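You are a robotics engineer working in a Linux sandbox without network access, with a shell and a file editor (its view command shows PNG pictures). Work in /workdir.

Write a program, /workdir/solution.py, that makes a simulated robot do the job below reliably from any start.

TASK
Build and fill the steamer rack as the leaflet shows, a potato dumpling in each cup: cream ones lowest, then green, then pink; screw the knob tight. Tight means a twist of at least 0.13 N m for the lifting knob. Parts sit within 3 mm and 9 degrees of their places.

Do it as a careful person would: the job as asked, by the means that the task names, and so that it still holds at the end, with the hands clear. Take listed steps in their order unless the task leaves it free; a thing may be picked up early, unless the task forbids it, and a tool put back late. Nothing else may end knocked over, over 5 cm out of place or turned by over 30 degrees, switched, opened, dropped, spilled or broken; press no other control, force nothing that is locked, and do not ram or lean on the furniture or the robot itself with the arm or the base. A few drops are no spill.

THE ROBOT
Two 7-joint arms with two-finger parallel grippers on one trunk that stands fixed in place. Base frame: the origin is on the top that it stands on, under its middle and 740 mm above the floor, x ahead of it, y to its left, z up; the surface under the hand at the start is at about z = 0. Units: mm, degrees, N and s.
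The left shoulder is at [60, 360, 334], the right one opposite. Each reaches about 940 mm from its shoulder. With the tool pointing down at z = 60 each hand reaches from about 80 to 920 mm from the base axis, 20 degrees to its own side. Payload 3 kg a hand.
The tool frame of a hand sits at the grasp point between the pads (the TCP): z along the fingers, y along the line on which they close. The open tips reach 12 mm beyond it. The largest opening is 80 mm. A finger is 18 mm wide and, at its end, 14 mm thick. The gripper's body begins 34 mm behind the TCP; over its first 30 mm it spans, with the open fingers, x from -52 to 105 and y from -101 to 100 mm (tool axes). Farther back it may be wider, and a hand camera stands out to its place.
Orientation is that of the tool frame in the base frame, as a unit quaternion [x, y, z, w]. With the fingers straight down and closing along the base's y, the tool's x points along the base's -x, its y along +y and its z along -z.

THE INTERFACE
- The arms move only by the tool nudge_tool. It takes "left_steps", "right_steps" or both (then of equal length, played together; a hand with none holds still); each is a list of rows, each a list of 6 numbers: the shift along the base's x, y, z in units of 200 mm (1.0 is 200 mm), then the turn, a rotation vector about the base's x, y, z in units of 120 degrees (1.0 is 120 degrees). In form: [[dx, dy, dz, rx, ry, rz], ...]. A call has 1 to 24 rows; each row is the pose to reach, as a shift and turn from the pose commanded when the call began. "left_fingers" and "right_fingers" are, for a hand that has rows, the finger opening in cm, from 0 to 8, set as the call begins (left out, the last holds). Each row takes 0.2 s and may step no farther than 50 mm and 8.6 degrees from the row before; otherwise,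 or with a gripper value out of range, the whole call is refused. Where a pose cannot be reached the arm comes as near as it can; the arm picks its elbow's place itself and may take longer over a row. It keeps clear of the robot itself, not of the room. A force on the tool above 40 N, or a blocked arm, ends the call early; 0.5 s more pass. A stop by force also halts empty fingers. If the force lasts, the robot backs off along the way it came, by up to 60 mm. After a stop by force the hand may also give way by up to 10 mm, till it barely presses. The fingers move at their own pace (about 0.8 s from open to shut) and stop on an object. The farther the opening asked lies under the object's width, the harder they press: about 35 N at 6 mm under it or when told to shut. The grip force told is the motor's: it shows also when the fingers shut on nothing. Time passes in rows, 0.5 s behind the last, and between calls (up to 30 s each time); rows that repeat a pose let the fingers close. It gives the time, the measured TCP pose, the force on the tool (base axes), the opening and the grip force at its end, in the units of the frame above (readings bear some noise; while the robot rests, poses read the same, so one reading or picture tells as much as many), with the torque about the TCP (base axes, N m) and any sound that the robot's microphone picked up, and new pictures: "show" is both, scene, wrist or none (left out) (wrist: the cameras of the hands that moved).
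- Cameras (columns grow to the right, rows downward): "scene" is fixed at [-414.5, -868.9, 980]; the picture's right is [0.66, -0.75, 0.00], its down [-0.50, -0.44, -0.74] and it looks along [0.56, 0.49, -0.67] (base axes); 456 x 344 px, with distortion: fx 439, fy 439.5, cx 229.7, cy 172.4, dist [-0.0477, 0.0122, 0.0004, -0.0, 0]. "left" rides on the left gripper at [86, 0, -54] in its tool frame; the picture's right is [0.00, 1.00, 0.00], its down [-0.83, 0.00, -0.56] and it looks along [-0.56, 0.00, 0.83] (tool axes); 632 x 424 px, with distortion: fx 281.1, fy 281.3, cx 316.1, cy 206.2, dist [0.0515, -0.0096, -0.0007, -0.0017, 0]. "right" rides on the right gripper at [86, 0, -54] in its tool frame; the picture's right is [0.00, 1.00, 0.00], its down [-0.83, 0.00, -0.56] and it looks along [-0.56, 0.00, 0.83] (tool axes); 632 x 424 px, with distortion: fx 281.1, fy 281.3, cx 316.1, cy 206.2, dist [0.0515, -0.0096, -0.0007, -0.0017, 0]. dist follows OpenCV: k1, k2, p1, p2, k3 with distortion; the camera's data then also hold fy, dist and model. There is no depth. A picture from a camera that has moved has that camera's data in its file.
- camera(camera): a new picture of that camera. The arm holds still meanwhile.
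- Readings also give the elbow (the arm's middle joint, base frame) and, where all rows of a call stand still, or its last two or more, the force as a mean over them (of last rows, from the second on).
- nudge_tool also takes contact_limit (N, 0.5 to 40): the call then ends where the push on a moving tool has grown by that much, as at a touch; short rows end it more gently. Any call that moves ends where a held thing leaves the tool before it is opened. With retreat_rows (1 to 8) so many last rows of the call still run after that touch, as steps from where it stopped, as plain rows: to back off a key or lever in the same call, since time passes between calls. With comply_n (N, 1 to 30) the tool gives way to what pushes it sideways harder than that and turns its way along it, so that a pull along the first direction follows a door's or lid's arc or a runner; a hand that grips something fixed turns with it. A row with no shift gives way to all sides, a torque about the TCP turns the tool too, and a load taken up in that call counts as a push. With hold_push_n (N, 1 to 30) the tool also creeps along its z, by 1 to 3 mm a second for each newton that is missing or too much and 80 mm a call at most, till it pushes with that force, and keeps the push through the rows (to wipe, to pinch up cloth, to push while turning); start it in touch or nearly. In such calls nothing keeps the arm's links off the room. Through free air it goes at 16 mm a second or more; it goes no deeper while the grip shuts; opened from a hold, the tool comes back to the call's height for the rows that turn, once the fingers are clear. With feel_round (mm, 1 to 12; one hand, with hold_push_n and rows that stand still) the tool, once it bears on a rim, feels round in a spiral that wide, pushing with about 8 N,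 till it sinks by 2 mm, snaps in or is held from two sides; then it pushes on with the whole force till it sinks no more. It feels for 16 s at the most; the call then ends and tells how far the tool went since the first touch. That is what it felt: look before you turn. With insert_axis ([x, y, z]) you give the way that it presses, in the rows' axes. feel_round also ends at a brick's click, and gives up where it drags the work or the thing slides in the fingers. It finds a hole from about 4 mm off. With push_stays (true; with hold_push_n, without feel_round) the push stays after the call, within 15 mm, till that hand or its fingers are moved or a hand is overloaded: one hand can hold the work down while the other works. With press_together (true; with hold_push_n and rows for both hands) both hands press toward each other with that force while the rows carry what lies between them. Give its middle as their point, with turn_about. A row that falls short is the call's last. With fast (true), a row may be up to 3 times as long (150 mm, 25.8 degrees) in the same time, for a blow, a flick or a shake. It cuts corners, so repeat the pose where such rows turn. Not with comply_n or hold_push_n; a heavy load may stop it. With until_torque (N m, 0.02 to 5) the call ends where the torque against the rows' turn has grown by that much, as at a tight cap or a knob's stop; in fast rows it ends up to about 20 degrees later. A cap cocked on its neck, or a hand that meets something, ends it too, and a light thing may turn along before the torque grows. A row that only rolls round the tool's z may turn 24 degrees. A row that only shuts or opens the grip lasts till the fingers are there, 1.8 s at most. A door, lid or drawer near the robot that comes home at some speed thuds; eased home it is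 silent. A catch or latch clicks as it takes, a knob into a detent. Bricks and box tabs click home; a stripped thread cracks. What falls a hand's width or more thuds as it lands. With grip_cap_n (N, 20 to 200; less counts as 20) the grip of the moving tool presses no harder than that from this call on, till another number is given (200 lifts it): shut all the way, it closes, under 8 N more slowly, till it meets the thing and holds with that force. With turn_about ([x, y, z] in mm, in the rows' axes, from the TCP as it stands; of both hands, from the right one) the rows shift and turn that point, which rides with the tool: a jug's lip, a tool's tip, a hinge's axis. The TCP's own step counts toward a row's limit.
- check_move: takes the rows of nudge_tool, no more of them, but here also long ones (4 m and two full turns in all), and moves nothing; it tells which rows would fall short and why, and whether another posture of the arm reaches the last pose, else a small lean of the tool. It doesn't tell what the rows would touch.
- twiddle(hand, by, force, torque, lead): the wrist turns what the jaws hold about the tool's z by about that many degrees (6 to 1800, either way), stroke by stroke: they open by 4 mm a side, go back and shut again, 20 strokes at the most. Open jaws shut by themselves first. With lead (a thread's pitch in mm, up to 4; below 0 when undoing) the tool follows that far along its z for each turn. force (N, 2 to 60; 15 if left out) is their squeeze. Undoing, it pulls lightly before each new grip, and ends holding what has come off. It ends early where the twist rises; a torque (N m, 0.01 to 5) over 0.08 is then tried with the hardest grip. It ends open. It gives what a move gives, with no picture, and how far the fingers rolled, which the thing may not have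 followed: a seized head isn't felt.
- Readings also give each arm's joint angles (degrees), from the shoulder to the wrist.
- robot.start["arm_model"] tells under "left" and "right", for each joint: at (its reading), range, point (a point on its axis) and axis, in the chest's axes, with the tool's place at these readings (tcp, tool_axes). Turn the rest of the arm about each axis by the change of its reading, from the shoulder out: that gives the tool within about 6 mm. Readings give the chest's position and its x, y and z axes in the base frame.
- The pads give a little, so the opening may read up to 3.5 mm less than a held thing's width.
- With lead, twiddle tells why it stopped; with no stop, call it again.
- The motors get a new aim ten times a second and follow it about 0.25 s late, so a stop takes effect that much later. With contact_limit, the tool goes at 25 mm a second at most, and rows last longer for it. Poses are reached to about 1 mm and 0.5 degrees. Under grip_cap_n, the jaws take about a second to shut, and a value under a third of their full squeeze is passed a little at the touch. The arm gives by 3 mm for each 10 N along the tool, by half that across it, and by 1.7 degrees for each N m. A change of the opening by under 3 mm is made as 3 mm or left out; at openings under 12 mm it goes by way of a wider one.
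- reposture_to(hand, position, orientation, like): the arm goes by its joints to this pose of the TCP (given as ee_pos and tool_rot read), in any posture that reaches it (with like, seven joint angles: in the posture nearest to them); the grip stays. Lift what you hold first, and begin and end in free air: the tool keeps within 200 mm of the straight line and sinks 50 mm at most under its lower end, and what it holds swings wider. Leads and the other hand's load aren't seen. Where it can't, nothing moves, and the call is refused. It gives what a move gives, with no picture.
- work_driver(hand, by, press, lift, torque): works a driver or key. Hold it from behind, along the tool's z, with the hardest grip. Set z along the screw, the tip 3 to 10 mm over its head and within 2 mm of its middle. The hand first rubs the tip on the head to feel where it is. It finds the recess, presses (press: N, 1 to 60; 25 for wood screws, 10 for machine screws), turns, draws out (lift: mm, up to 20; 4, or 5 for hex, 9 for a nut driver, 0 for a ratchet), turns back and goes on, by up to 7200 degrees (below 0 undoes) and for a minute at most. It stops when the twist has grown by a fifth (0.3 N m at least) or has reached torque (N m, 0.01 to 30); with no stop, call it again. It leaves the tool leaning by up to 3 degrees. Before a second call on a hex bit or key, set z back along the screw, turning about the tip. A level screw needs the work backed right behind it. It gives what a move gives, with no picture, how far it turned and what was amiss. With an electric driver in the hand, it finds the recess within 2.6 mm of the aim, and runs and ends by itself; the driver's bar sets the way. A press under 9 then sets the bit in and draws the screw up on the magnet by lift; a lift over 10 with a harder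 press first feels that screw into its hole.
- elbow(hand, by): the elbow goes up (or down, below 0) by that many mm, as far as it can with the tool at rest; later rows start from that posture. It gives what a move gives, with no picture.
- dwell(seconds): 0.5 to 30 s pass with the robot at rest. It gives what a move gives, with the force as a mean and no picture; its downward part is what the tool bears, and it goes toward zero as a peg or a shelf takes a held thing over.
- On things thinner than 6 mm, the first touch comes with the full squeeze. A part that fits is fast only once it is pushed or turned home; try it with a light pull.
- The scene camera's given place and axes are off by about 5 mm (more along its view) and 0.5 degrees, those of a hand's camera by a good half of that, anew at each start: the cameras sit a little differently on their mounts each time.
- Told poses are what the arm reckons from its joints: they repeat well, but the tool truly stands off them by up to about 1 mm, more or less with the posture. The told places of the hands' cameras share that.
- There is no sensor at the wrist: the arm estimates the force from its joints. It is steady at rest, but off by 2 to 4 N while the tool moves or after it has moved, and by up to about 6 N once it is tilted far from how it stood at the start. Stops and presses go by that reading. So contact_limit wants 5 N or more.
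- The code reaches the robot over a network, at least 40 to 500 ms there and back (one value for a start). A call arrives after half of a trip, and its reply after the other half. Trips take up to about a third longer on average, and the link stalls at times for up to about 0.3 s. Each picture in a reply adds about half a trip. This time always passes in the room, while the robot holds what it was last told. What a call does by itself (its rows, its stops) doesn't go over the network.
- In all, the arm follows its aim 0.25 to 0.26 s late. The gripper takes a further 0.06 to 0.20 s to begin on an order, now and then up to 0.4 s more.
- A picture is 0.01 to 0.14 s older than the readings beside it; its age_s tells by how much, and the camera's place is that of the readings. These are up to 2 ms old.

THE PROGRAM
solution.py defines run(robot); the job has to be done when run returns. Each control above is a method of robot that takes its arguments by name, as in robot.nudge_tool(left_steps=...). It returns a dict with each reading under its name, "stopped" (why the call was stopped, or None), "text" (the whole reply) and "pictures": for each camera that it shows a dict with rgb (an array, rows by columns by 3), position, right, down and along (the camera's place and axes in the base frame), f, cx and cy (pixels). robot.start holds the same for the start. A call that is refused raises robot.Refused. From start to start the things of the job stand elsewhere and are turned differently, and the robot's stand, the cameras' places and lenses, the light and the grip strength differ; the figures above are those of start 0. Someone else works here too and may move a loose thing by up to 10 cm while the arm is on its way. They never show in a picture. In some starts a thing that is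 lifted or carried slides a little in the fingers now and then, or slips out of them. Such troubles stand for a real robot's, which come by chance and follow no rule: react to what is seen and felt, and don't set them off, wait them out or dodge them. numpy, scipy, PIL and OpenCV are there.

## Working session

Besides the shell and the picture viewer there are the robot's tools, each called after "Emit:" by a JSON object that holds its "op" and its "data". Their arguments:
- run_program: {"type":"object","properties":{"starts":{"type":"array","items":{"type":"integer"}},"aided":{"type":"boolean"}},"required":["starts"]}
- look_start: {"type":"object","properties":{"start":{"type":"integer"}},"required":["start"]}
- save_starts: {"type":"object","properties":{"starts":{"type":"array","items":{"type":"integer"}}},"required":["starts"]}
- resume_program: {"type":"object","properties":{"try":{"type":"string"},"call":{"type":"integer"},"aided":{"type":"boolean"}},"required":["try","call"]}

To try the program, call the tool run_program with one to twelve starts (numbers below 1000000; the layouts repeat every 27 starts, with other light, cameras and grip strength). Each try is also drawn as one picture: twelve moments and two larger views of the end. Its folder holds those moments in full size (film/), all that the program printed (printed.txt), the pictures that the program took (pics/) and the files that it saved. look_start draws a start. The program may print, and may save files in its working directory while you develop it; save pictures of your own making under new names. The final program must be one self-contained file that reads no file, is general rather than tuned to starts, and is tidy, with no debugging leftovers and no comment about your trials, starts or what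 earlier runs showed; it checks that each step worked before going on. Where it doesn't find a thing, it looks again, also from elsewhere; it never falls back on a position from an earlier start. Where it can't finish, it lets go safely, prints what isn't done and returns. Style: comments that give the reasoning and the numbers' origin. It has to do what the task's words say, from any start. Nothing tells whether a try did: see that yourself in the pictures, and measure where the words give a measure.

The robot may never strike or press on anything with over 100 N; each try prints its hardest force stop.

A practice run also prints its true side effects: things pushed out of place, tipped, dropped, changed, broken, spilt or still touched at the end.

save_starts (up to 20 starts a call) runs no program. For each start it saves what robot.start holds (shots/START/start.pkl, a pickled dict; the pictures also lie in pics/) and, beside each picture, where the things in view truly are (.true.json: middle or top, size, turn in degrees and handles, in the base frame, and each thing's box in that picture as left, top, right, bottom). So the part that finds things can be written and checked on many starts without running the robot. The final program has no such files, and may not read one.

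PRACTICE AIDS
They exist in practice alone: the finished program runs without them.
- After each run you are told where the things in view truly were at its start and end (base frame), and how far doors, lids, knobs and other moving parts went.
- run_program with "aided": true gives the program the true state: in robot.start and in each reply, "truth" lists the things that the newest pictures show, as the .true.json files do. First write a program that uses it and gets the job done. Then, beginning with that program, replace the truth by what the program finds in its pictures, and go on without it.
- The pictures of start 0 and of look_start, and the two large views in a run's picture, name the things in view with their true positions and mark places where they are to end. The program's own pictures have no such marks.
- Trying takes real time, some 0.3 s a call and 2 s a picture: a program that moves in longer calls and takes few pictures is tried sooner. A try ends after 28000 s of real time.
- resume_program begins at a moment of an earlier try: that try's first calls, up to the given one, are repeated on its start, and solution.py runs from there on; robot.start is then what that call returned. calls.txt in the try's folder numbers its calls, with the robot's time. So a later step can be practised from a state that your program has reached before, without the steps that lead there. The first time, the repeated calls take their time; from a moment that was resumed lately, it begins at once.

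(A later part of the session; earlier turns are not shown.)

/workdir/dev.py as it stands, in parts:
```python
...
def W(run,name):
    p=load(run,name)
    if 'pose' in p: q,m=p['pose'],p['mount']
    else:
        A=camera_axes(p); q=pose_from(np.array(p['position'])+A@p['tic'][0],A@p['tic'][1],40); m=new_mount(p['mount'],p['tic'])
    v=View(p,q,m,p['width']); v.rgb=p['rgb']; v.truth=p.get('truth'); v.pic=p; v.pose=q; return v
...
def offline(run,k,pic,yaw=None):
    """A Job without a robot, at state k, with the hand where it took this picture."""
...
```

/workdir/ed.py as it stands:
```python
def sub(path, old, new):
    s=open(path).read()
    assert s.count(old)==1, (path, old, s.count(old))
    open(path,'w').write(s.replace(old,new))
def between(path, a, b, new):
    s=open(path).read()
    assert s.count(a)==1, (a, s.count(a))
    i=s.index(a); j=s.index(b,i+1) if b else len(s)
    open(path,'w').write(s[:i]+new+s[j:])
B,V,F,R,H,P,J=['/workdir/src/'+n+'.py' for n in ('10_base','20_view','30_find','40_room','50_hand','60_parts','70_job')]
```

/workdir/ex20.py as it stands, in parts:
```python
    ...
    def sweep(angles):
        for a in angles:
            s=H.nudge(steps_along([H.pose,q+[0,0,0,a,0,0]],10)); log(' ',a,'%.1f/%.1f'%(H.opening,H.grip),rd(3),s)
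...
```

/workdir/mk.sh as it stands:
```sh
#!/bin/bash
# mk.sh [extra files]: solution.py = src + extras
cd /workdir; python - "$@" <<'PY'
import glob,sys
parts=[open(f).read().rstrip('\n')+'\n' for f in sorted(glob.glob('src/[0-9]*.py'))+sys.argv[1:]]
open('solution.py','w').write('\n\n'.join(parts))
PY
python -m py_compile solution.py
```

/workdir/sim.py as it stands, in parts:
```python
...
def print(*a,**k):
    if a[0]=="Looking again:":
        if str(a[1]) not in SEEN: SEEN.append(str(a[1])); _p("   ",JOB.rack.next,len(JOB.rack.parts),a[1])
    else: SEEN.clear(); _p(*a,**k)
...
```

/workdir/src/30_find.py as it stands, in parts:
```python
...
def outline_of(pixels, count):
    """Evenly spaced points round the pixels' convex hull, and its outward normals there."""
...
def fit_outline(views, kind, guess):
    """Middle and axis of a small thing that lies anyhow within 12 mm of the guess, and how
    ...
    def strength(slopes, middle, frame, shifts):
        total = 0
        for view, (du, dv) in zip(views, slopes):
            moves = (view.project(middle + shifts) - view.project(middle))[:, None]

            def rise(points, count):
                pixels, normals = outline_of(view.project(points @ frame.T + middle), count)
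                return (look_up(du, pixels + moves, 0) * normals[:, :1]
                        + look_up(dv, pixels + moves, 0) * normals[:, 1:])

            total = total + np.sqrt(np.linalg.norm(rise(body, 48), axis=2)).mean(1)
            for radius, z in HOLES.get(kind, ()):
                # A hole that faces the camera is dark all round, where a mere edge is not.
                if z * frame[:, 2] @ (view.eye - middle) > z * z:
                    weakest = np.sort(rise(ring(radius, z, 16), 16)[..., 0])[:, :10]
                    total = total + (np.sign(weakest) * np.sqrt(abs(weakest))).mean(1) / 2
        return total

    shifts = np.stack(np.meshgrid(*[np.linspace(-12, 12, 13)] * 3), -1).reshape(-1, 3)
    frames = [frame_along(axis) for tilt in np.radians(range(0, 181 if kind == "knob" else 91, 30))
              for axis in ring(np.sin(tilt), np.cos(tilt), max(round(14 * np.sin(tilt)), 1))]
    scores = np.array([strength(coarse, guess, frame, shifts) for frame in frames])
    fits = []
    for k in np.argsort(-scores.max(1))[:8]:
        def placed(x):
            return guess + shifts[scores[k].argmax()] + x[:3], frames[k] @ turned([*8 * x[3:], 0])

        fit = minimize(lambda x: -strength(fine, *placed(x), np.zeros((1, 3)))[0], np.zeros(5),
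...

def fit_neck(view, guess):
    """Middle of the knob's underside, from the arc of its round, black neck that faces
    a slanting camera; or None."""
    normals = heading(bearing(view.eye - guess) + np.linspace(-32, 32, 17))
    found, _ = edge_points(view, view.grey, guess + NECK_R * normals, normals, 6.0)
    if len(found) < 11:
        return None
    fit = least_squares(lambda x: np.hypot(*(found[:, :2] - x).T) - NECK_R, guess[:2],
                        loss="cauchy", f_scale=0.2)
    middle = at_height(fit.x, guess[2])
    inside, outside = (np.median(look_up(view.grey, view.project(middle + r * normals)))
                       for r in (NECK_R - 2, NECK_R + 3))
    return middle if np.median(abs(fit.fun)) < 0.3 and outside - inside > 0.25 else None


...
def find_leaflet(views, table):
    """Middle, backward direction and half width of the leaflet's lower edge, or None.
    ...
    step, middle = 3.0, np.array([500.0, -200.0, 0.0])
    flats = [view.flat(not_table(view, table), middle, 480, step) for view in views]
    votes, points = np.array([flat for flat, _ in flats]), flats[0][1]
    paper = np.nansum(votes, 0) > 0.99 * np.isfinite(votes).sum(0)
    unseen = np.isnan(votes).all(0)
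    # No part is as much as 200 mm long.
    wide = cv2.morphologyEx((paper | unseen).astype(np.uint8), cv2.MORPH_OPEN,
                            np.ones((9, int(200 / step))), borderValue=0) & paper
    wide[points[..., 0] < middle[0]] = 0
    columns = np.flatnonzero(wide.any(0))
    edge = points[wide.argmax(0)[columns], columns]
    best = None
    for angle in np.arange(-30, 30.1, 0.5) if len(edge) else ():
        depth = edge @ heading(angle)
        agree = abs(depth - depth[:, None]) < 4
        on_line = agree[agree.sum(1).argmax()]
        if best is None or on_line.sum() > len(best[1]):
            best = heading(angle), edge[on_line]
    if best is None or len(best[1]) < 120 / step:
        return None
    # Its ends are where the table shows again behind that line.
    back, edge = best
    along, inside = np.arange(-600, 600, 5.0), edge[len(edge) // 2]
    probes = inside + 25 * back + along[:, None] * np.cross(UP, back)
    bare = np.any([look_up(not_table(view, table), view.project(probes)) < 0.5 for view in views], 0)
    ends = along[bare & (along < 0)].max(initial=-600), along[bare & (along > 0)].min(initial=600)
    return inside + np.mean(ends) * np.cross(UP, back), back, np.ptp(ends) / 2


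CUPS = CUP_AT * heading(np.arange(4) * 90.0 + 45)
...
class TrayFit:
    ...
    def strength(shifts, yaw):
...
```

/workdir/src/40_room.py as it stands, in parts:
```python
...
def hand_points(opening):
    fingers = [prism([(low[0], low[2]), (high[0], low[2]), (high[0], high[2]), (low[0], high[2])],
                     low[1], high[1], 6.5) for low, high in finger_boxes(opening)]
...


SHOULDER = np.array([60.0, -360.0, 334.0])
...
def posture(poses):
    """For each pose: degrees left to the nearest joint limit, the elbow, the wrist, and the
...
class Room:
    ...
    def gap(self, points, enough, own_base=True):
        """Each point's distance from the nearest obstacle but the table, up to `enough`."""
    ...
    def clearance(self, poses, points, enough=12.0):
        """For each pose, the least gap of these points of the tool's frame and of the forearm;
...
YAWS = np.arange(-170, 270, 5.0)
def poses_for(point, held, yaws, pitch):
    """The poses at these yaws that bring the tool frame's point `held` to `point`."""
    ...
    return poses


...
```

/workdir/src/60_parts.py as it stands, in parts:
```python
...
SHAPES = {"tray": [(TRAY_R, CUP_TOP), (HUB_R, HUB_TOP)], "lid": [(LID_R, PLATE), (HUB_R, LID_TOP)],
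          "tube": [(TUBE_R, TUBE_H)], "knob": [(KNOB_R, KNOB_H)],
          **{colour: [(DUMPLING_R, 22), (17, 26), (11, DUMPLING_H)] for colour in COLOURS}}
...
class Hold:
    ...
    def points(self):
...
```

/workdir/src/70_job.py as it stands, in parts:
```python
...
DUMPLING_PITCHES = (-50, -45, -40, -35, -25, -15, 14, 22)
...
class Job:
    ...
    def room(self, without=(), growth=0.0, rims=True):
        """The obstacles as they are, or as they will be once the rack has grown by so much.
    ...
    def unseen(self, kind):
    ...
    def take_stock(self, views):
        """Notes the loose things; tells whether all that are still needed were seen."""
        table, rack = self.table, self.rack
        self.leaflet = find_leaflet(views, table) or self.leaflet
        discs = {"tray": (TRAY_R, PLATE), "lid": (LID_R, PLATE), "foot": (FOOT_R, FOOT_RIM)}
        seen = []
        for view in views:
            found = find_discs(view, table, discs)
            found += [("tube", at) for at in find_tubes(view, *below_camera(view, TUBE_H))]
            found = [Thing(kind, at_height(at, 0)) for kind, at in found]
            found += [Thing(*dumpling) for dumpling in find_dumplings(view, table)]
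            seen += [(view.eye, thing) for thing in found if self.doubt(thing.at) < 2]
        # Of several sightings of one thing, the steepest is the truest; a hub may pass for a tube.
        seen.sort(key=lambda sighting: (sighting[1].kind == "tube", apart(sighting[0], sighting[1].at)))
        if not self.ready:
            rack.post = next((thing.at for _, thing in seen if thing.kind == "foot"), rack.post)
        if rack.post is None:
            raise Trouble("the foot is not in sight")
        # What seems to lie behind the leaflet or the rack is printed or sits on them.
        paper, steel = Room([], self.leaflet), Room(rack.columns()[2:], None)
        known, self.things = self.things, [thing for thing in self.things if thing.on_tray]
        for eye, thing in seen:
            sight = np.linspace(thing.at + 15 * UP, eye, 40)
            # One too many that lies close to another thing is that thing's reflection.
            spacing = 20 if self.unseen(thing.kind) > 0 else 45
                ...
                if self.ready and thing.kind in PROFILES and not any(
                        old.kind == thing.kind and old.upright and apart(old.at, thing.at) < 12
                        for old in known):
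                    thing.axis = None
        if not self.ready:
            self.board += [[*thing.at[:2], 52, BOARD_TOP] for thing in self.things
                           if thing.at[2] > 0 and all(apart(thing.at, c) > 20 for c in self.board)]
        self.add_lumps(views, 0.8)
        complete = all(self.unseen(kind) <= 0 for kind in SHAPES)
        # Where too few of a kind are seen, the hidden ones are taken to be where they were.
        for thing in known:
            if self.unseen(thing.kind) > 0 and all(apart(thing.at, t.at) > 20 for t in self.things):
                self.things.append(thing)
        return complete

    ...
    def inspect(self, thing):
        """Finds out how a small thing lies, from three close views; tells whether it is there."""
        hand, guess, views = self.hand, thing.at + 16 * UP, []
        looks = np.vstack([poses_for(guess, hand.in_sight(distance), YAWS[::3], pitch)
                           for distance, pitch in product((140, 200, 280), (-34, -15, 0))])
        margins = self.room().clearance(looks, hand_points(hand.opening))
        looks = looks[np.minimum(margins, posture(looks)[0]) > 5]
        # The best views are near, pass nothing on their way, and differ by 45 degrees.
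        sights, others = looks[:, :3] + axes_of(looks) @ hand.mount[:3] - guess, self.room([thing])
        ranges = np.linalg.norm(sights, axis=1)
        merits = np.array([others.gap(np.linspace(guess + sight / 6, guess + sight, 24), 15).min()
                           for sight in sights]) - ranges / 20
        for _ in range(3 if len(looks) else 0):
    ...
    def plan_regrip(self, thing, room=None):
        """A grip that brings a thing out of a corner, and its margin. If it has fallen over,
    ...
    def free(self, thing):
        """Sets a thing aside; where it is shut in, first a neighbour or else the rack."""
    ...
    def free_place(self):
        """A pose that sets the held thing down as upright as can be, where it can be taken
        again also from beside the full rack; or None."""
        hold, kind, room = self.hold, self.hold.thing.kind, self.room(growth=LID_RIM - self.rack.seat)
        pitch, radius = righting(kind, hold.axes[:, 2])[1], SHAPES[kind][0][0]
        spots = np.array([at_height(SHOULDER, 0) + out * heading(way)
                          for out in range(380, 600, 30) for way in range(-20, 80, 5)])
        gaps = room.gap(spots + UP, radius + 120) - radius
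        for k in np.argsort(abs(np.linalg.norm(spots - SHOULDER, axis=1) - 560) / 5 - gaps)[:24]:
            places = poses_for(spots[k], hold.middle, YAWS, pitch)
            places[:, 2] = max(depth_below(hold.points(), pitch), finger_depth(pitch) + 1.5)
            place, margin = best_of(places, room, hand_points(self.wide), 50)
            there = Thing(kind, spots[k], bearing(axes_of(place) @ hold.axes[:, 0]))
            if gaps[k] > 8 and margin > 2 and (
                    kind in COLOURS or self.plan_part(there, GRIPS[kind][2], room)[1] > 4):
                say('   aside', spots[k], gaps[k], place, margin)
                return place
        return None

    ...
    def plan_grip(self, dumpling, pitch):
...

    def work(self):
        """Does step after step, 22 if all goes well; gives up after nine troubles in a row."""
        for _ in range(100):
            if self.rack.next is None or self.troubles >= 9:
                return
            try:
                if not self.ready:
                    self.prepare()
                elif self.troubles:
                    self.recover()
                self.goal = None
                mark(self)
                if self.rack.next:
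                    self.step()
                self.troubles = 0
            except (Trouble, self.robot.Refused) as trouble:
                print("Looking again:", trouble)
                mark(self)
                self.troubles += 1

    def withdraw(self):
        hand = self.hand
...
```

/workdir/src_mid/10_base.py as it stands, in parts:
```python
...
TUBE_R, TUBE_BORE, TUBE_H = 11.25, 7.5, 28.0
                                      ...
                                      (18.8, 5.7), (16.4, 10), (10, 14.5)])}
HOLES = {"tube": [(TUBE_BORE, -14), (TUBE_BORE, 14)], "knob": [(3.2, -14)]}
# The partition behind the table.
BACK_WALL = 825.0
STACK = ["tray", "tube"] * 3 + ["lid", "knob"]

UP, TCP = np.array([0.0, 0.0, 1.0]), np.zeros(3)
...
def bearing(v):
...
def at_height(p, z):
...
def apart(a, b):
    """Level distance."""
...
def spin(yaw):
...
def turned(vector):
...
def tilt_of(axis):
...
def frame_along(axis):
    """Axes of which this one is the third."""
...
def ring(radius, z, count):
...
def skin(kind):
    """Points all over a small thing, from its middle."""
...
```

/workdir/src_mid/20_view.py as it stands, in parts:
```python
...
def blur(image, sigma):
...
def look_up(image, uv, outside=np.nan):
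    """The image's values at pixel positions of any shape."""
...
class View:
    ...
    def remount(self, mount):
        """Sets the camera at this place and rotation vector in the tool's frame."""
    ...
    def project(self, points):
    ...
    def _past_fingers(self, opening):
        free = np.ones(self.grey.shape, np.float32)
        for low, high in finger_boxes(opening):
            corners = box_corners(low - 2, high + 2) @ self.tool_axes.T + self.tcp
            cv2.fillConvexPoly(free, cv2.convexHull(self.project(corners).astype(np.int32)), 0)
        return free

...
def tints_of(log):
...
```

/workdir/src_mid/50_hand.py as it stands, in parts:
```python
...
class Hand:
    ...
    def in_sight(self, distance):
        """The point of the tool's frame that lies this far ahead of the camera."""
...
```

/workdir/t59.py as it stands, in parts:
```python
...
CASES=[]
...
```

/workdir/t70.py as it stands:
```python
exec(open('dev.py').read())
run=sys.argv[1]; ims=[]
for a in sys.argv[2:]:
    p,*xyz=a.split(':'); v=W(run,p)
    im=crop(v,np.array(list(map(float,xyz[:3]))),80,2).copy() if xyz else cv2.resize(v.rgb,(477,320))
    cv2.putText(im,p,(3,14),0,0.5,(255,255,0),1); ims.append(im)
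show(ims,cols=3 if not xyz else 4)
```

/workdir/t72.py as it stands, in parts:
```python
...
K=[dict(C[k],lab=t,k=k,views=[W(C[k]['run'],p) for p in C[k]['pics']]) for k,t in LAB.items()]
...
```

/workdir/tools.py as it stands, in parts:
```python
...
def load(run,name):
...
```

```bash
cd /workdir; cat > t76.py <<'E'
exec(open('t72.py').read().split("def terms")[0])
exec(open('t59.py').read().split("if __name__")[0].split('\n',1)[1])
for c in CASES:
    if c['kind']=='knob' and len(c['pics'])==3:
        K.append(dict(k=-1,lab=c['truth']['tilt'],mid=np.array(c['truth']['centre'],float),views=[W(c['run'],p) for p in c['pics']]))
body=skin('knob')
def terms(c,middle,frame):
    out=np.zeros(4)
    for view,(du,dv) in zip(c['views'],c['fine']):
        def rise(points,count):
            pixels,normals=outline_of(view.project(points@frame.T+middle),count)
            return look_up(du,pixels[None],0)*normals[:,:1]+look_up(dv,pixels[None],0)*normals[:,1:]
        r=rise(body,48)
        out[0]+=np.sqrt(np.linalg.norm(r,axis=2)).mean(1)[0]
        g=r[0,:,0]; out[3]+=(np.sign(g)*np.sqrt(abs(g))).mean()
        cos=frame[:,2]@(view.eye-middle)/np.linalg.norm(view.eye-middle)
        if cos<-0.1:
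            w=np.sort(rise(ring(3.2,-14,16),16)[...,0])[:,:10]; out[1]+=(np.sign(w)*np.sqrt(abs(w))).mean(1)[0]/2
        if cos>0.1: out[2]+=np.sqrt(np.linalg.norm(rise(ring(14.5,14,30),32),axis=2)).mean(1)[0]
    return out
rows=[]
for c in K[int(sys.argv[1])::2]:
    c['fine']=[np.gradient(blur(np.dstack([v.grey/2,tints_of(v.log)]),1.2),axis=(1,0)) for v in c['views']]
    res=[]
    for tilt in (0,58,90,180):
        best=None
        for b in range(0,360,45) if 0<tilt<180 else [0]:
            def placed(x):
                f=spin(b+10*x[2])@turned([0,tilt,0]); return at_height(c['mid'][:2]+x[:2],x[3]-(body@f[2]).min()),f
            fit=minimize(lambda x:-terms(c,*placed(x))[0],np.zeros(4),method='Nelder-Mead',options={'initial_simplex':2*np.eye(5,4),'xatol':0.2,'fatol':1e-3})
            if best is None or fit.fun<best[0]: best=(fit.fun,np.r_[terms(c,*placed(fit.x)),fit.x[3]])
        res.append(best[1])
    rows.append((c['k'],c['lab'],np.array(res)))
pickle.dump(rows,open('t76_%s.pkl'%sys.argv[1],'wb'))
E
(python t76.py 0 & python t76.py 1; wait); python - <<'E'
import pickle,numpy as np
R=sum([pickle.load(open('/workdir/t76_%d.pkl'%k,'rb')) for k in (0,1)],[]); R.sort(key=lambda r:r[1])
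for k,lab,r in R: print('%3d %3d'%(k,lab),' | '.join('%.2f %5.2f %.2f %.2f %4.1f'%tuple(x) for x in r))
E
```

```text
  0   0 0.81  0.00 0.66 0.76 -0.6 | 0.75  0.00 0.46 0.69 -0.5 | 0.71 -0.02 0.00 0.61 -0.5 | 0.76 -0.05 0.00 0.70  5.9
 11   0 0.80  0.00 0.65 0.75 -0.5 | 0.72  0.00 0.41 0.67 -0.6 | 0.74 -0.03 0.31 0.67 -0.1 | 0.74 -0.04 0.00 0.69  6.2
 18   0 0.81  0.00 0.63 0.76 -0.5 | 0.75  0.00 0.44 0.71 -0.5 | 0.76 -0.04 0.35 0.70 -0.3 | 0.75 -0.06 0.00 0.69  6.2
 45   0 0.82  0.00 0.65 0.77 -0.4 | 0.77  0.00 0.48 0.70 -0.4 | 0.72 -0.04 0.00 0.64 -0.4 | 0.77  0.01 0.00 0.71  5.9
 54   0 0.83  0.00 0.66 0.78 -0.7 | 0.78  0.00 0.52 0.71 -0.5 | 0.72  0.03 0.14 0.59 -1.1 | 0.78 -0.08 0.00 0.73  5.9
 69   0 0.83  0.00 0.66 0.79 -0.5 | 0.78  0.00 0.52 0.73 -0.6 | 0.72 -0.00 0.00 0.62 -0.5 | 0.78 -0.02 0.00 0.74  6.0
 80   0 0.83  0.00 0.65 0.79 -0.7 | 0.79  0.00 0.53 0.73 -0.5 | 0.73 -0.04 0.00 0.62 -0.9 | 0.79 -0.03 0.00 0.74  5.9
100   0 0.83  0.00 0.66 0.79 -1.0 | 0.77  0.00 0.53 0.71 -0.4 | 0.72  0.04 0.00 0.62 -1.1 | 0.78 -0.08 0.00 0.73  5.9
110   0 0.82  0.00 0.66 0.78 -0.8 | 0.79  0.00 0.53 0.73 -0.6 | 0.73  0.01 0.16 0.62 -1.0 | 0.78 -0.08 0.00 0.73  5.7
137   0 0.83  0.00 0.67 0.79 -0.5 | 0.78  0.00 0.51 0.71 -0.7 | 0.74  0.00 0.18 0.63 -0.8 | 0.78 -0.06 0.00 0.73  6.0
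162   0 0.78  0.00 0.65 0.73 -0.2 | 0.71  0.00 0.37 0.64  0.4 | 0.72 -0.03 0.31 0.64 -0.0 | 0.74 -0.05 0.00 0.67  6.3
180   0 0.83  0.00 0.61 0.77 -0.1 | 0.77  0.00 0.46 0.71  0.1 | 0.72  0.04 0.16 0.61 -0.6 | 0.77 -0.06 0.00 0.71  6.5
187   0 0.81  0.00 0.64 0.75 -0.2 | 0.75  0.00 0.43 0.70 -0.2 | 0.76 -0.03 0.35 0.70 -0.1 | 0.75 -0.05 0.00 0.69  6.3
  8   0 0.84  0.00 0.66 0.79 -0.7 | 0.75  0.00 0.33 0.68 -0.3 | 0.74  0.00 0.18 0.68 -0.9 | 0.77 -0.05 0.00 0.73  5.9
 14   0 0.78  0.00 0.68 0.48 -0.6 | 0.73  0.00 0.40 0.37 -0.1 | 0.72 -0.12 0.16 0.34 -0.9 | 0.75 -0.04 0.00 0.46  6.1
 33   0 0.81  0.00 0.65 0.77 -0.5 | 0.74  0.00 0.42 0.69 -0.3 | 0.75 -0.04 0.30 0.69 -0.3 | 0.76 -0.02 0.00 0.70  6.0
 47   0 0.81  0.00 0.65 0.76 -0.6 | 0.77  0.00 0.50 0.66 -0.9 | 0.71 -0.05 0.00 0.62 -0.4 | 0.77 -0.09 0.00 0.70  5.9
 68   0 0.83  0.00 0.66 0.79 -0.6 | 0.78  0.00 0.50 0.70 -0.7 | 0.72  0.05 0.15 0.59 -0.9 | 0.78 -0.09 0.00 0.74  6.2
 72   0 0.83  0.00 0.65 0.78 -1.2 | 0.78  0.00 0.53 0.72 -1.0 | 0.72  0.04 0.00 0.61 -1.5 | 0.78 -0.05 0.00 0.74  5.5
 93   0 0.83  0.00 0.67 0.78 -0.9 | 0.78  0.00 0.53 0.70 -1.0 | 0.73 -0.03 0.00 0.61 -1.2 | 0.79 -0.07 0.00 0.74  5.6
106   0 0.83  0.00 0.66 0.79 -0.7 | 0.78  0.00 0.52 0.70 -0.7 | 0.73 -0.02 0.17 0.63 -0.6 | 0.78 -0.04 0.00 0.73  6.0
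116   0 0.82  0.00 0.66 0.78 -0.6 | 0.76  0.00 0.53 0.69 -0.4 | 0.73  0.03 0.17 0.63 -0.7 | 0.78 -0.02 0.00 0.74  6.1
160   0 0.78  0.00 0.66 0.70 -0.7 | 0.73  0.00 0.45 0.64 -0.8 | 0.74 -0.04 0.34 0.65 -0.7 | 0.74 -0.03 0.00 0.65  5.7
169   0 0.82  0.00 0.64 0.75 -0.5 | 0.75  0.00 0.34 0.68  0.1 | 0.73 -0.01 0.26 0.63 -0.0 | 0.76 -0.03 0.00 0.70  6.2
185   0 0.80  0.00 0.63 0.73 -0.2 | 0.73  0.00 0.33 0.66  0.4 | 0.71  0.03 0.26 0.62 -0.4 | 0.76 -0.06 0.00 0.69  6.5
  6  58 0.75  0.00 0.53 0.70 -0.8 | 0.86  0.00 0.82 0.81 -0.1 | 0.69  0.04 0.14 0.62 -1.1 | 0.72 -0.01 0.00 0.66  6.5
 52  58 0.76  0.00 0.53 0.70 -1.6 | 0.82  0.00 0.70 0.76 -0.6 | 0.73 -0.02 0.00 0.63 -1.2 | 0.73 -0.08 0.00 0.66  5.6
178  58 0.68  0.00 0.50 0.60 -0.6 | 0.78  0.00 0.75 0.68 -0.3 | 0.64  0.05 0.14 0.53 -2.0 | 0.67 -0.08 0.00 0.57  6.3
 -1  58 0.68  0.00 0.51 0.63 -0.7 | 0.85  0.00 0.49 0.78  0.1 | 0.69  0.00 0.35 0.60 -1.8 | 0.67 -0.11 0.00 0.62  5.4
 51  58 0.79  0.00 0.56 0.72 -1.4 | 0.83  0.00 0.71 0.76 -0.9 | 0.75 -0.03 0.00 0.65 -1.2 | 0.75 -0.10 0.00 0.67  5.7
 95  58 0.64  0.00 0.47 0.60 -2.0 | 0.81  0.00 0.83 0.77 -0.6 | 0.63  0.04 0.16 0.58 -1.2 | 0.56 -0.13 0.00 0.45 -0.9
179  58 0.67  0.00 0.50 0.55 -1.1 | 0.75  0.00 0.45 0.60  0.0 | 0.66 -0.00 0.14 0.54 -1.7 | 0.64 -0.10 0.00 0.51  6.0
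 70  90 0.66  0.00 0.56 0.61 -0.7 | 0.68  0.00 0.52 0.62 -0.3 | 0.79  0.21 0.00 0.73 -0.8 | 0.69  0.06 0.00 0.63  6.0
107  90 0.67  0.00 0.52 0.61  0.2 | 0.67  0.00 0.53 0.61 -0.1 | 0.82  0.18 0.00 0.77 -0.2 | 0.67 -0.02 0.00 0.61  5.8
135  90 0.66  0.00 0.52 0.61  0.4 | 0.66  0.00 0.54 0.61  0.1 | 0.81  0.17 0.00 0.76  0.1 | 0.66 -0.05 0.00 0.61  5.9
145  90 0.67  0.00 0.55 0.62 -0.4 | 0.68  0.00 0.52 0.63  0.3 | 0.82  0.25 0.00 0.76 -0.7 | 0.70 -0.01 0.00 0.65  6.3
101  90 0.67  0.00 0.53 0.61 -0.1 | 0.67  0.00 0.54 0.61 -0.4 | 0.81  0.16 0.00 0.76 -0.6 | 0.67 -0.06 0.00 0.60  5.2
111  90 0.65  0.00 0.58 0.59 -0.4 | 0.67  0.00 0.49 0.61  0.5 | 0.78  0.23 0.00 0.73 -0.4 | 0.67  0.07 0.00 0.61  6.2
141  90 0.64  0.00 0.59 0.59 -0.2 | 0.67  0.00 0.48 0.62  0.6 | 0.78  0.27 0.00 0.72 -0.2 | 0.67  0.05 0.00 0.61  6.3
 -1  90 0.64  0.00 0.56 0.56 -0.3 | 0.66  0.00 0.49 0.57 -0.7 | 0.82  0.00 0.25 0.74 -0.4 | 0.63 -0.09 0.00 0.54  6.6
  4 180 0.50  0.00 0.31 0.29  1.7 | 0.72  0.00 0.38 0.58 -6.7 | 0.69  0.03 0.17 0.58 -8.1 | 0.77  0.69 0.00 0.67 -0.1
174 180 0.74  0.00 0.38 0.55 -7.1 | 0.71  0.00 0.55 0.54 -5.5 | 0.65 -0.01 0.17 0.48 -6.8 | 0.78  0.71 0.00 0.60  0.2
 -1 180 0.72  0.00 0.46 0.53 -5.9 | 0.69  0.00 0.53 0.49 -5.6 | 0.67 -0.06 0.14 0.45 -6.1 | 0.78  0.68 0.00 0.59  0.0
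  2 180 0.76  0.00 0.46 0.67 -6.8 | 0.72  0.00 0.55 0.64 -6.3 | 0.69  0.01 0.00 0.57 -6.4 | 0.79  0.68 0.00 0.72 -0.3
 49 180 0.74  0.00 0.47 0.64 -7.1 | 0.71  0.00 0.56 0.59 -6.7 | 0.68 -0.02 0.00 0.55 -6.6 | 0.78  0.70 0.00 0.68 -0.0
176 180 0.73  0.00 0.40 0.63 -6.7 | 0.72  0.00 0.56 0.61 -6.0 | 0.66 -0.10 0.00 0.55 -6.6 | 0.77  0.70 0.00 0.68  0.2
 -1 180 0.54  0.00 0.37 0.19  0.8 | 0.75  0.00 0.59 0.52 -5.8 | 0.76  0.11 0.00 0.50 -5.5 | 0.85  0.70 0.00 0.61  0.4
```

```bash
cd /workdir; python - <<'E'
from ed import *
sub(B,'''HOLES = {"tube": [(TUBE_BORE, -14), (TUBE_BORE, 14)], "knob": [(3.2, -14)]}
''','''HOLES = {"tube": [(TUBE_BORE, -14), (TUBE_BORE, 14)], "knob": [(3.2, -14)]}
# The tilts in which the knob can rest: on its neck, on neck and head, on its side, on its top.
KNOB_RESTS = (0, 58, 90, 180)
''')
sub(F,'''                # A hole that faces the camera is dark all round, where a mere edge is not.
                if z * frame[:, 2] @ (view.eye - middle) > z * z:
''','''                # A hole that shows 4 mm wide or more is dark all round, where a mere edge is not.
                sight = (view.eye - middle) / np.linalg.norm(view.eye - middle)
                if radius * np.sign(z) * frame[:, 2] @ sight > 2:
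''')
between(F,'''    frames = [frame_along(axis) for tilt in np.radians(range(0, 181''','def fit_neck(','''    fits, typical = [], []
    for tilt in np.radians(KNOB_RESTS if kind == "knob" else (0, 30, 60, 90)):
        frames = [frame_along(axis)
                  for axis in ring(np.sin(tilt), np.cos(tilt), max(round(14 * np.sin(tilt)), 1))]
        scores = np.array([strength(coarse, guess, frame, shifts) for frame in frames])
        typical.extend(scores)
        for k in np.argsort(-scores.max(1))[:3]:
            def placed(x):
                frame = spin(8 * x[3]) @ frames[k] @ turned([0, 8 * x[4] * (kind != "knob"), 0])
                return guess + shifts[scores[k].argmax()] + x[:3], frame

            fit = minimize(lambda x: -strength(fine, *placed(x), np.zeros((1, 3)))[0], np.zeros(5),
                           method="Nelder-Mead", options={"initial_simplex": np.eye(6, 5), "xatol": 0.1})
            fits.append((-fit.fun, *placed(fit.x)))
    best, middle, frame = max(fits, key=lambda fit: fit[0])
    return middle, frame[:, 2], best / np.median(typical)


''')
E
cat > t77.py <<'E'
exec(open('t76.py').read().split("body=skin")[0])
import time
rng=np.random.default_rng(0); out=[]; t0=time.time()
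for c in K[int(sys.argv[1])::2]:
    m,a,s=fit_outline(c['views'],'knob',at_height(c['mid'],16)+np.r_[rng.uniform(-7,7,2),0]); out.append((c['lab'],round(tilt_of(a)),s,m[2]+(skin('knob')@frame_along(a)[2]).min()))
o=np.array(out); print(len(o),'wrong',o[abs(o[:,0]-o[:,1])>3],'clear',o[:,2].min(),'z',np.percentile(o[:,3],[0,50,100]),(time.time()-t0)/len(o))
E
cat > t67s.py <<'E'
import pickle,numpy as np
R=sum([pickle.load(open('/workdir/t67_%d.pkl'%k,'rb')) for k in (0,1)],[])
for g in (('tube',),('knob',),('cream','green','pink')):
    r=np.array([x[1:6] for x in R if x[0] in g],float); print(g,len(r),'tilt',np.percentile(abs(r[:,0]),[50,90,100]).round(1),'pos',np.percentile(r[:,1],[50,90,100]).round(1),'clear',np.percentile(r[:,2],[0,10,50]).round(1),'false',np.nanpercentile(r[:,3],[50,100]).round(1),'dt',r[:,4].mean().round(1))
E
python t67s.py; (python t77.py 0 & python t77.py 1; wait); (python t67.py 0 & python t67.py 1; wait); python t67s.py
```

```text
('tube',) 13 tilt [1.1 2.1 2.3] pos [0.9 1.2 1.8] clear [3.3 3.6 3.8] false [3.  4.8] dt 2.6
('knob',) 4 tilt [0.4 0.7 0.8] pos [0.5 0.8 0.8] clear [3.  3.1 4.3] false [2.6 2.7] dt 3.4
('cream', 'green', 'pink') 49 tilt [ 4.8 10.1 37. ] pos [0.7 1.7 2.9] clear [2.5 3.  3.7] false [2.2 4.3] dt 1.7
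23 wrong [] clear 2.526083334994437 z [-1.08 -0.53  0.49] 1.6568377121635105
24 wrong [] clear 2.788527120539699 z [-0.88 -0.44  0.47] 1.6366989413897197
('tube',) 13 tilt [1.1 2.1 2.6] pos [0.9 1.2 1.7] clear [3.2 3.5 3.6] false [3.1 4.1] dt 3.6
('knob',) 4 tilt [0. 0. 0.] pos [0.6 0.8 0.8] clear [2.8 2.9 4. ] false [2.2 2.9] dt 1.7
('cream', 'green', 'pink') 49 tilt [ 4.3 10.7 37.1] pos [0.7 1.7 2.9] clear [2.5 3.  3.7] false [2.2 4.6] dt 2.3
```

```bash
cd /workdir; python - <<'E'
from ed import *
sub(F,'''    wide[points[..., 0] < middle[0]] = 0
''','''    wide[(points[..., 0] < middle[0]) | (points[..., 0] > BACK_WALL - 30)] = 0
''')
sub(J,'''        self.leaflet = find_leaflet(views, table) or self.leaflet
''','''        if not self.ready:
            self.leaflet = find_leaflet(views, table) or self.leaflet
''')
sub(J,"product((140, 200, 280), (-34, -15, 0))","product((140, 200, 280), (-60, -34, -15, 0))")
between(J,'    def work(self):','            try:\n                if not self.ready','''    def work(self):
        """Does step after step, 22 if all goes well; gives up after twelve troubles with one."""
        setbacks = []
        for _ in range(100):
            stage = len(self.rack.parts), len(self.rack.filled)
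            if self.rack.next is None or setbacks.count(stage) >= 12:
                return
''')
sub(J,'''                self.troubles += 1
''','''                self.troubles += 1
                setbacks.append(stage)
''')
sub(J,'''        gaps = room.gap(spots + UP, radius + 120) - radius
        for k in np.argsort(abs(np.linalg.norm(spots - SHOULDER, axis=1) - 560) / 5 - gaps)[:24]:''','''        gaps = room.gap(spots + UP, radius + 80) - radius
        # The best have room round them, are easy to reach, and lie under the first sweep.
        costs = abs(apart(spots.T, SHOULDER) - 450) / 5 + np.maximum(spots[:, 0] - 520, 0) / 2 - gaps
        for k in np.argsort(costs)[:24]:''')
E
python - <<'E'
import glob,pickle,numpy as np
L=[pickle.load(open(f,'rb'))['leaflet'] for f in sorted(glob.glob('/workdir/runs/04[0-3]*/state00.pkl'))]
print(np.array([[*l[0][:2],np.degrees(np.arctan2(l[1][1],l[1][0])),l[2]] for l in L]).round(0)[::2].tolist())
E
cat > t78.py <<'E'
exec(open('dev.py').read())
job=offline('045_start111',35,'242'); job.mirages=[]; job.troubles=0
th=[t for t in job.things if t.axis is None][0]; print(th.kind,th.at)
hand=job.hand; guess=th.at+16*UP
for pitch in (-70,-60,-50,-34,-15,0,20,35):
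    for d in (140,200,280):
        looks=poses_for(guess,hand.in_sight(d),YAWS[::3],pitch); m=np.minimum(job.room().clearance(looks,hand_points(hand.opening)),posture(looks)[0]); print((pitch,d,int((m>5).sum())),end=' ')
th.axis=UP; th.at=np.array([183,-404,10.]); print()
print(job.plan_regrip(th)); print([round(job.plan_grip(th,p)[1],1) for p in DUMPLING_PITCHES])
E
python t78.py
```

```text
[[617.0, -92.0, -1.0, 215.0], [614.0, -106.0, 1.0, 212.0], [608.0, -122.0, -1.0, 215.0], [611.0, -104.0, -2.0, 215.0], [695.0, -398.0, 0.0, 600.0], [599.0, -218.0, -2.0, 220.0], [593.0, -239.0, -1.0, 220.0], [605.0, -148.0, 1.0, 212.0], [590.0, -137.0, 0.0, 215.0], [614.0, -217.0, -2.0, 215.0], [578.0, -298.0, -1.0, 218.0], [605.0, -122.0, -0.0, 215.0]]
pink [ 175.83 -402.38    0.  ]
(-70, 140, 0) (-70, 200, 8) (-70, 280, 14) (-60, 140, 4) (-60, 200, 8) (-60, 280, 14) (-50, 140, 7) (-50, 200, 10) (-50, 280, 11) (-34, 140, 0) (-34, 200, 0) (-34, 280, 0) (-15, 140, 0) (-15, 200, 0) (-15, 280, 0) (0, 140, 0) (0, 200, 0) (0, 280, 0) (20, 140, 0) (20, 200, 0) (20, 280, 4) (35, 140, 0) (35, 200, 5) (35, 280, 8) 
(array([ 186.14, -404.  ,   30.98,    0.  ,  -52.  ,    0.  ]), np.float64(6.0))
[np.float64(6.1), np.float64(2.5), np.float64(1.1), np.float64(-99.0), np.float64(-99.0), np.float64(-99.0), np.float64(-99.0), np.float64(-99.0)]
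```

```bash
cd /workdir; cat > t79.py <<'E'
exec(open('dev.py').read())
seen=set()
for f in sorted(glob.glob('runs/0[34]*/state00.pkl'))[::-1]:
    run=f.split('/')[1]; lay=int(run.split('start')[1])%27
    st=pickle.load(open(f,'rb'))
    if not os.path.exists('runs/%s/003.pkl'%run) or 'pose' not in load(run,'001'): continue
    l=st['leaflet']
    if lay in seen and l[2]<260: continue
    seen.add(lay)
    vs=[W(run,'%03d'%k) for k in (1,2,3)]
    for v in vs: v.remount(st['mount'])
    n=find_leaflet(vs,st['table'])
    if n is None or n[2]>230 or n[2]<200 or l[2]>260: print(run,l[0],l[2],'->',None if n is None else (n[0],round(bearing(n[1]),1),n[2]))
print(len(seen))
E
python t79.py
```

```text
042_start96 [ 695. -398.    0.] 600.0 -> (array([ 695., -410.,    0.]), np.float64(0.0), np.float64(600.0))
22
```

```bash
cd /workdir; python t70.py 042_start96 001 002 003
```

```text
(no output)
```

View /workdir/v/a.png

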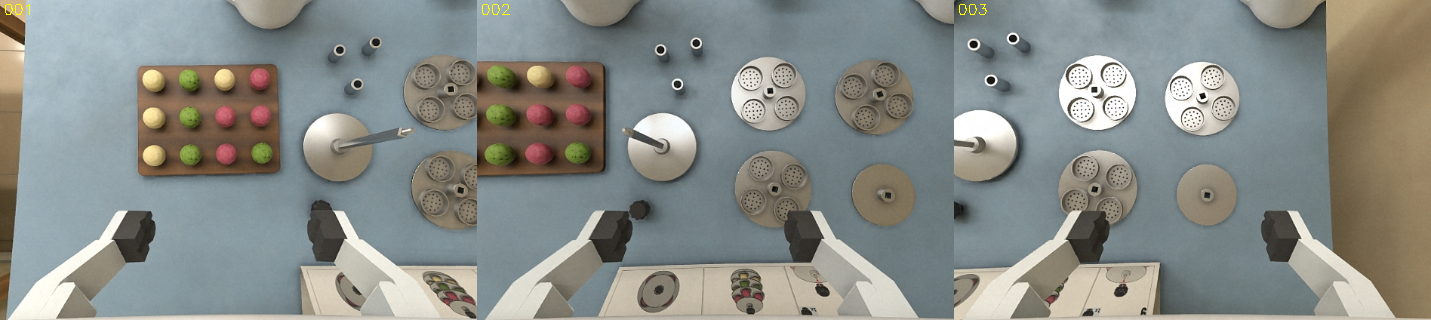

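```bash
cd /workdir; python - <<'E'
from ed import *
sub(V,'''        free = np.ones(self.grey.shape, np.float32)
''','''        free = np.ones(self.grey.shape, np.float32)
        # The gripper's body may show along the picture's lower edge.
        free[-16:] = 0
''')
sub(F,'''    ends = along[bare & (along < 0)].max(initial=-600), along[bare & (along > 0)].min(initial=600)
    return inside''','''    ends = along[bare & (along < 0)].max(initial=-600), along[bare & (along > 0)].min(initial=600)
    if np.ptp(ends) > 600:
        return None
    return inside''')
sub(J,"        complete = all(self.unseen(kind) <= 0 for kind in SHAPES)","        complete = self.leaflet is not None and all(self.unseen(kind) <= 0 for kind in SHAPES)")
E
sed -i 's/if n is None or n\[2\]>230 or n\[2\]<200 or l\[2\]>260/if n is None or n[2]>230 or n[2]<200 or l[2]>260 or apart(n[0],l[0])>8/' t79.py; python t79.py; (timeout 550 python sim.py 0 8 0 | tail -4 | cut -c1-200 & timeout 550 python sim.py 1 8 50 | tail -4 | cut -c1-200; wait); ./mk.sh dbg.py
```

```text
042_start96 [ 695. -398.    0.] 600.0 -> (array([605., -95.,   0.]), np.float64(0.0), np.float64(215.0))
22
layout 0 seed 0 [] next None min plan 6.4 spare 5.3 aside 1 stand 1 rows 4767 cpu 52
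layout 8 seed 0 [] next None min plan 6.5 spare 1.4 aside 1 stand 1 rows 4746 cpu 49
layout 16 seed 0 [] next None min plan 6.2 spare 5.7 aside 1 stand 1 rows 4723 cpu 43
layout 24 seed 0 [] next None min plan 7.4 spare 0.6 aside 2 stand 1 rows 5181 cpu 44
layout 1 seed 50 [('cream90', array([ 333., -311.])), ('knob180', array([ 368., -285.]))] next None min plan 5.7 spare 0.8 aside 3 stand 1 rows 5746 cpu 50
layout 9 seed 50 [('tube90', array([ 228., -197.])), ('knob0', array([ 449., -319.]))] next None min plan 6.8 spare 1.7 aside 2 stand 1 rows 5550 cpu 49
layout 17 seed 50 [('tube90', array([ 208., -215.])), ('knob90', array([ 459., -301.]))] next None min plan 5.1 spare 1.1 aside 4 stand 1 rows 6172 cpu 47
layout 25 seed 50 [('green40', array([ 302., -288.])), ('knob58', array([ 529., -377.]))] next None min plan 6.5 spare 0.9 aside 2 stand 1 rows 5341 cpu 45
```

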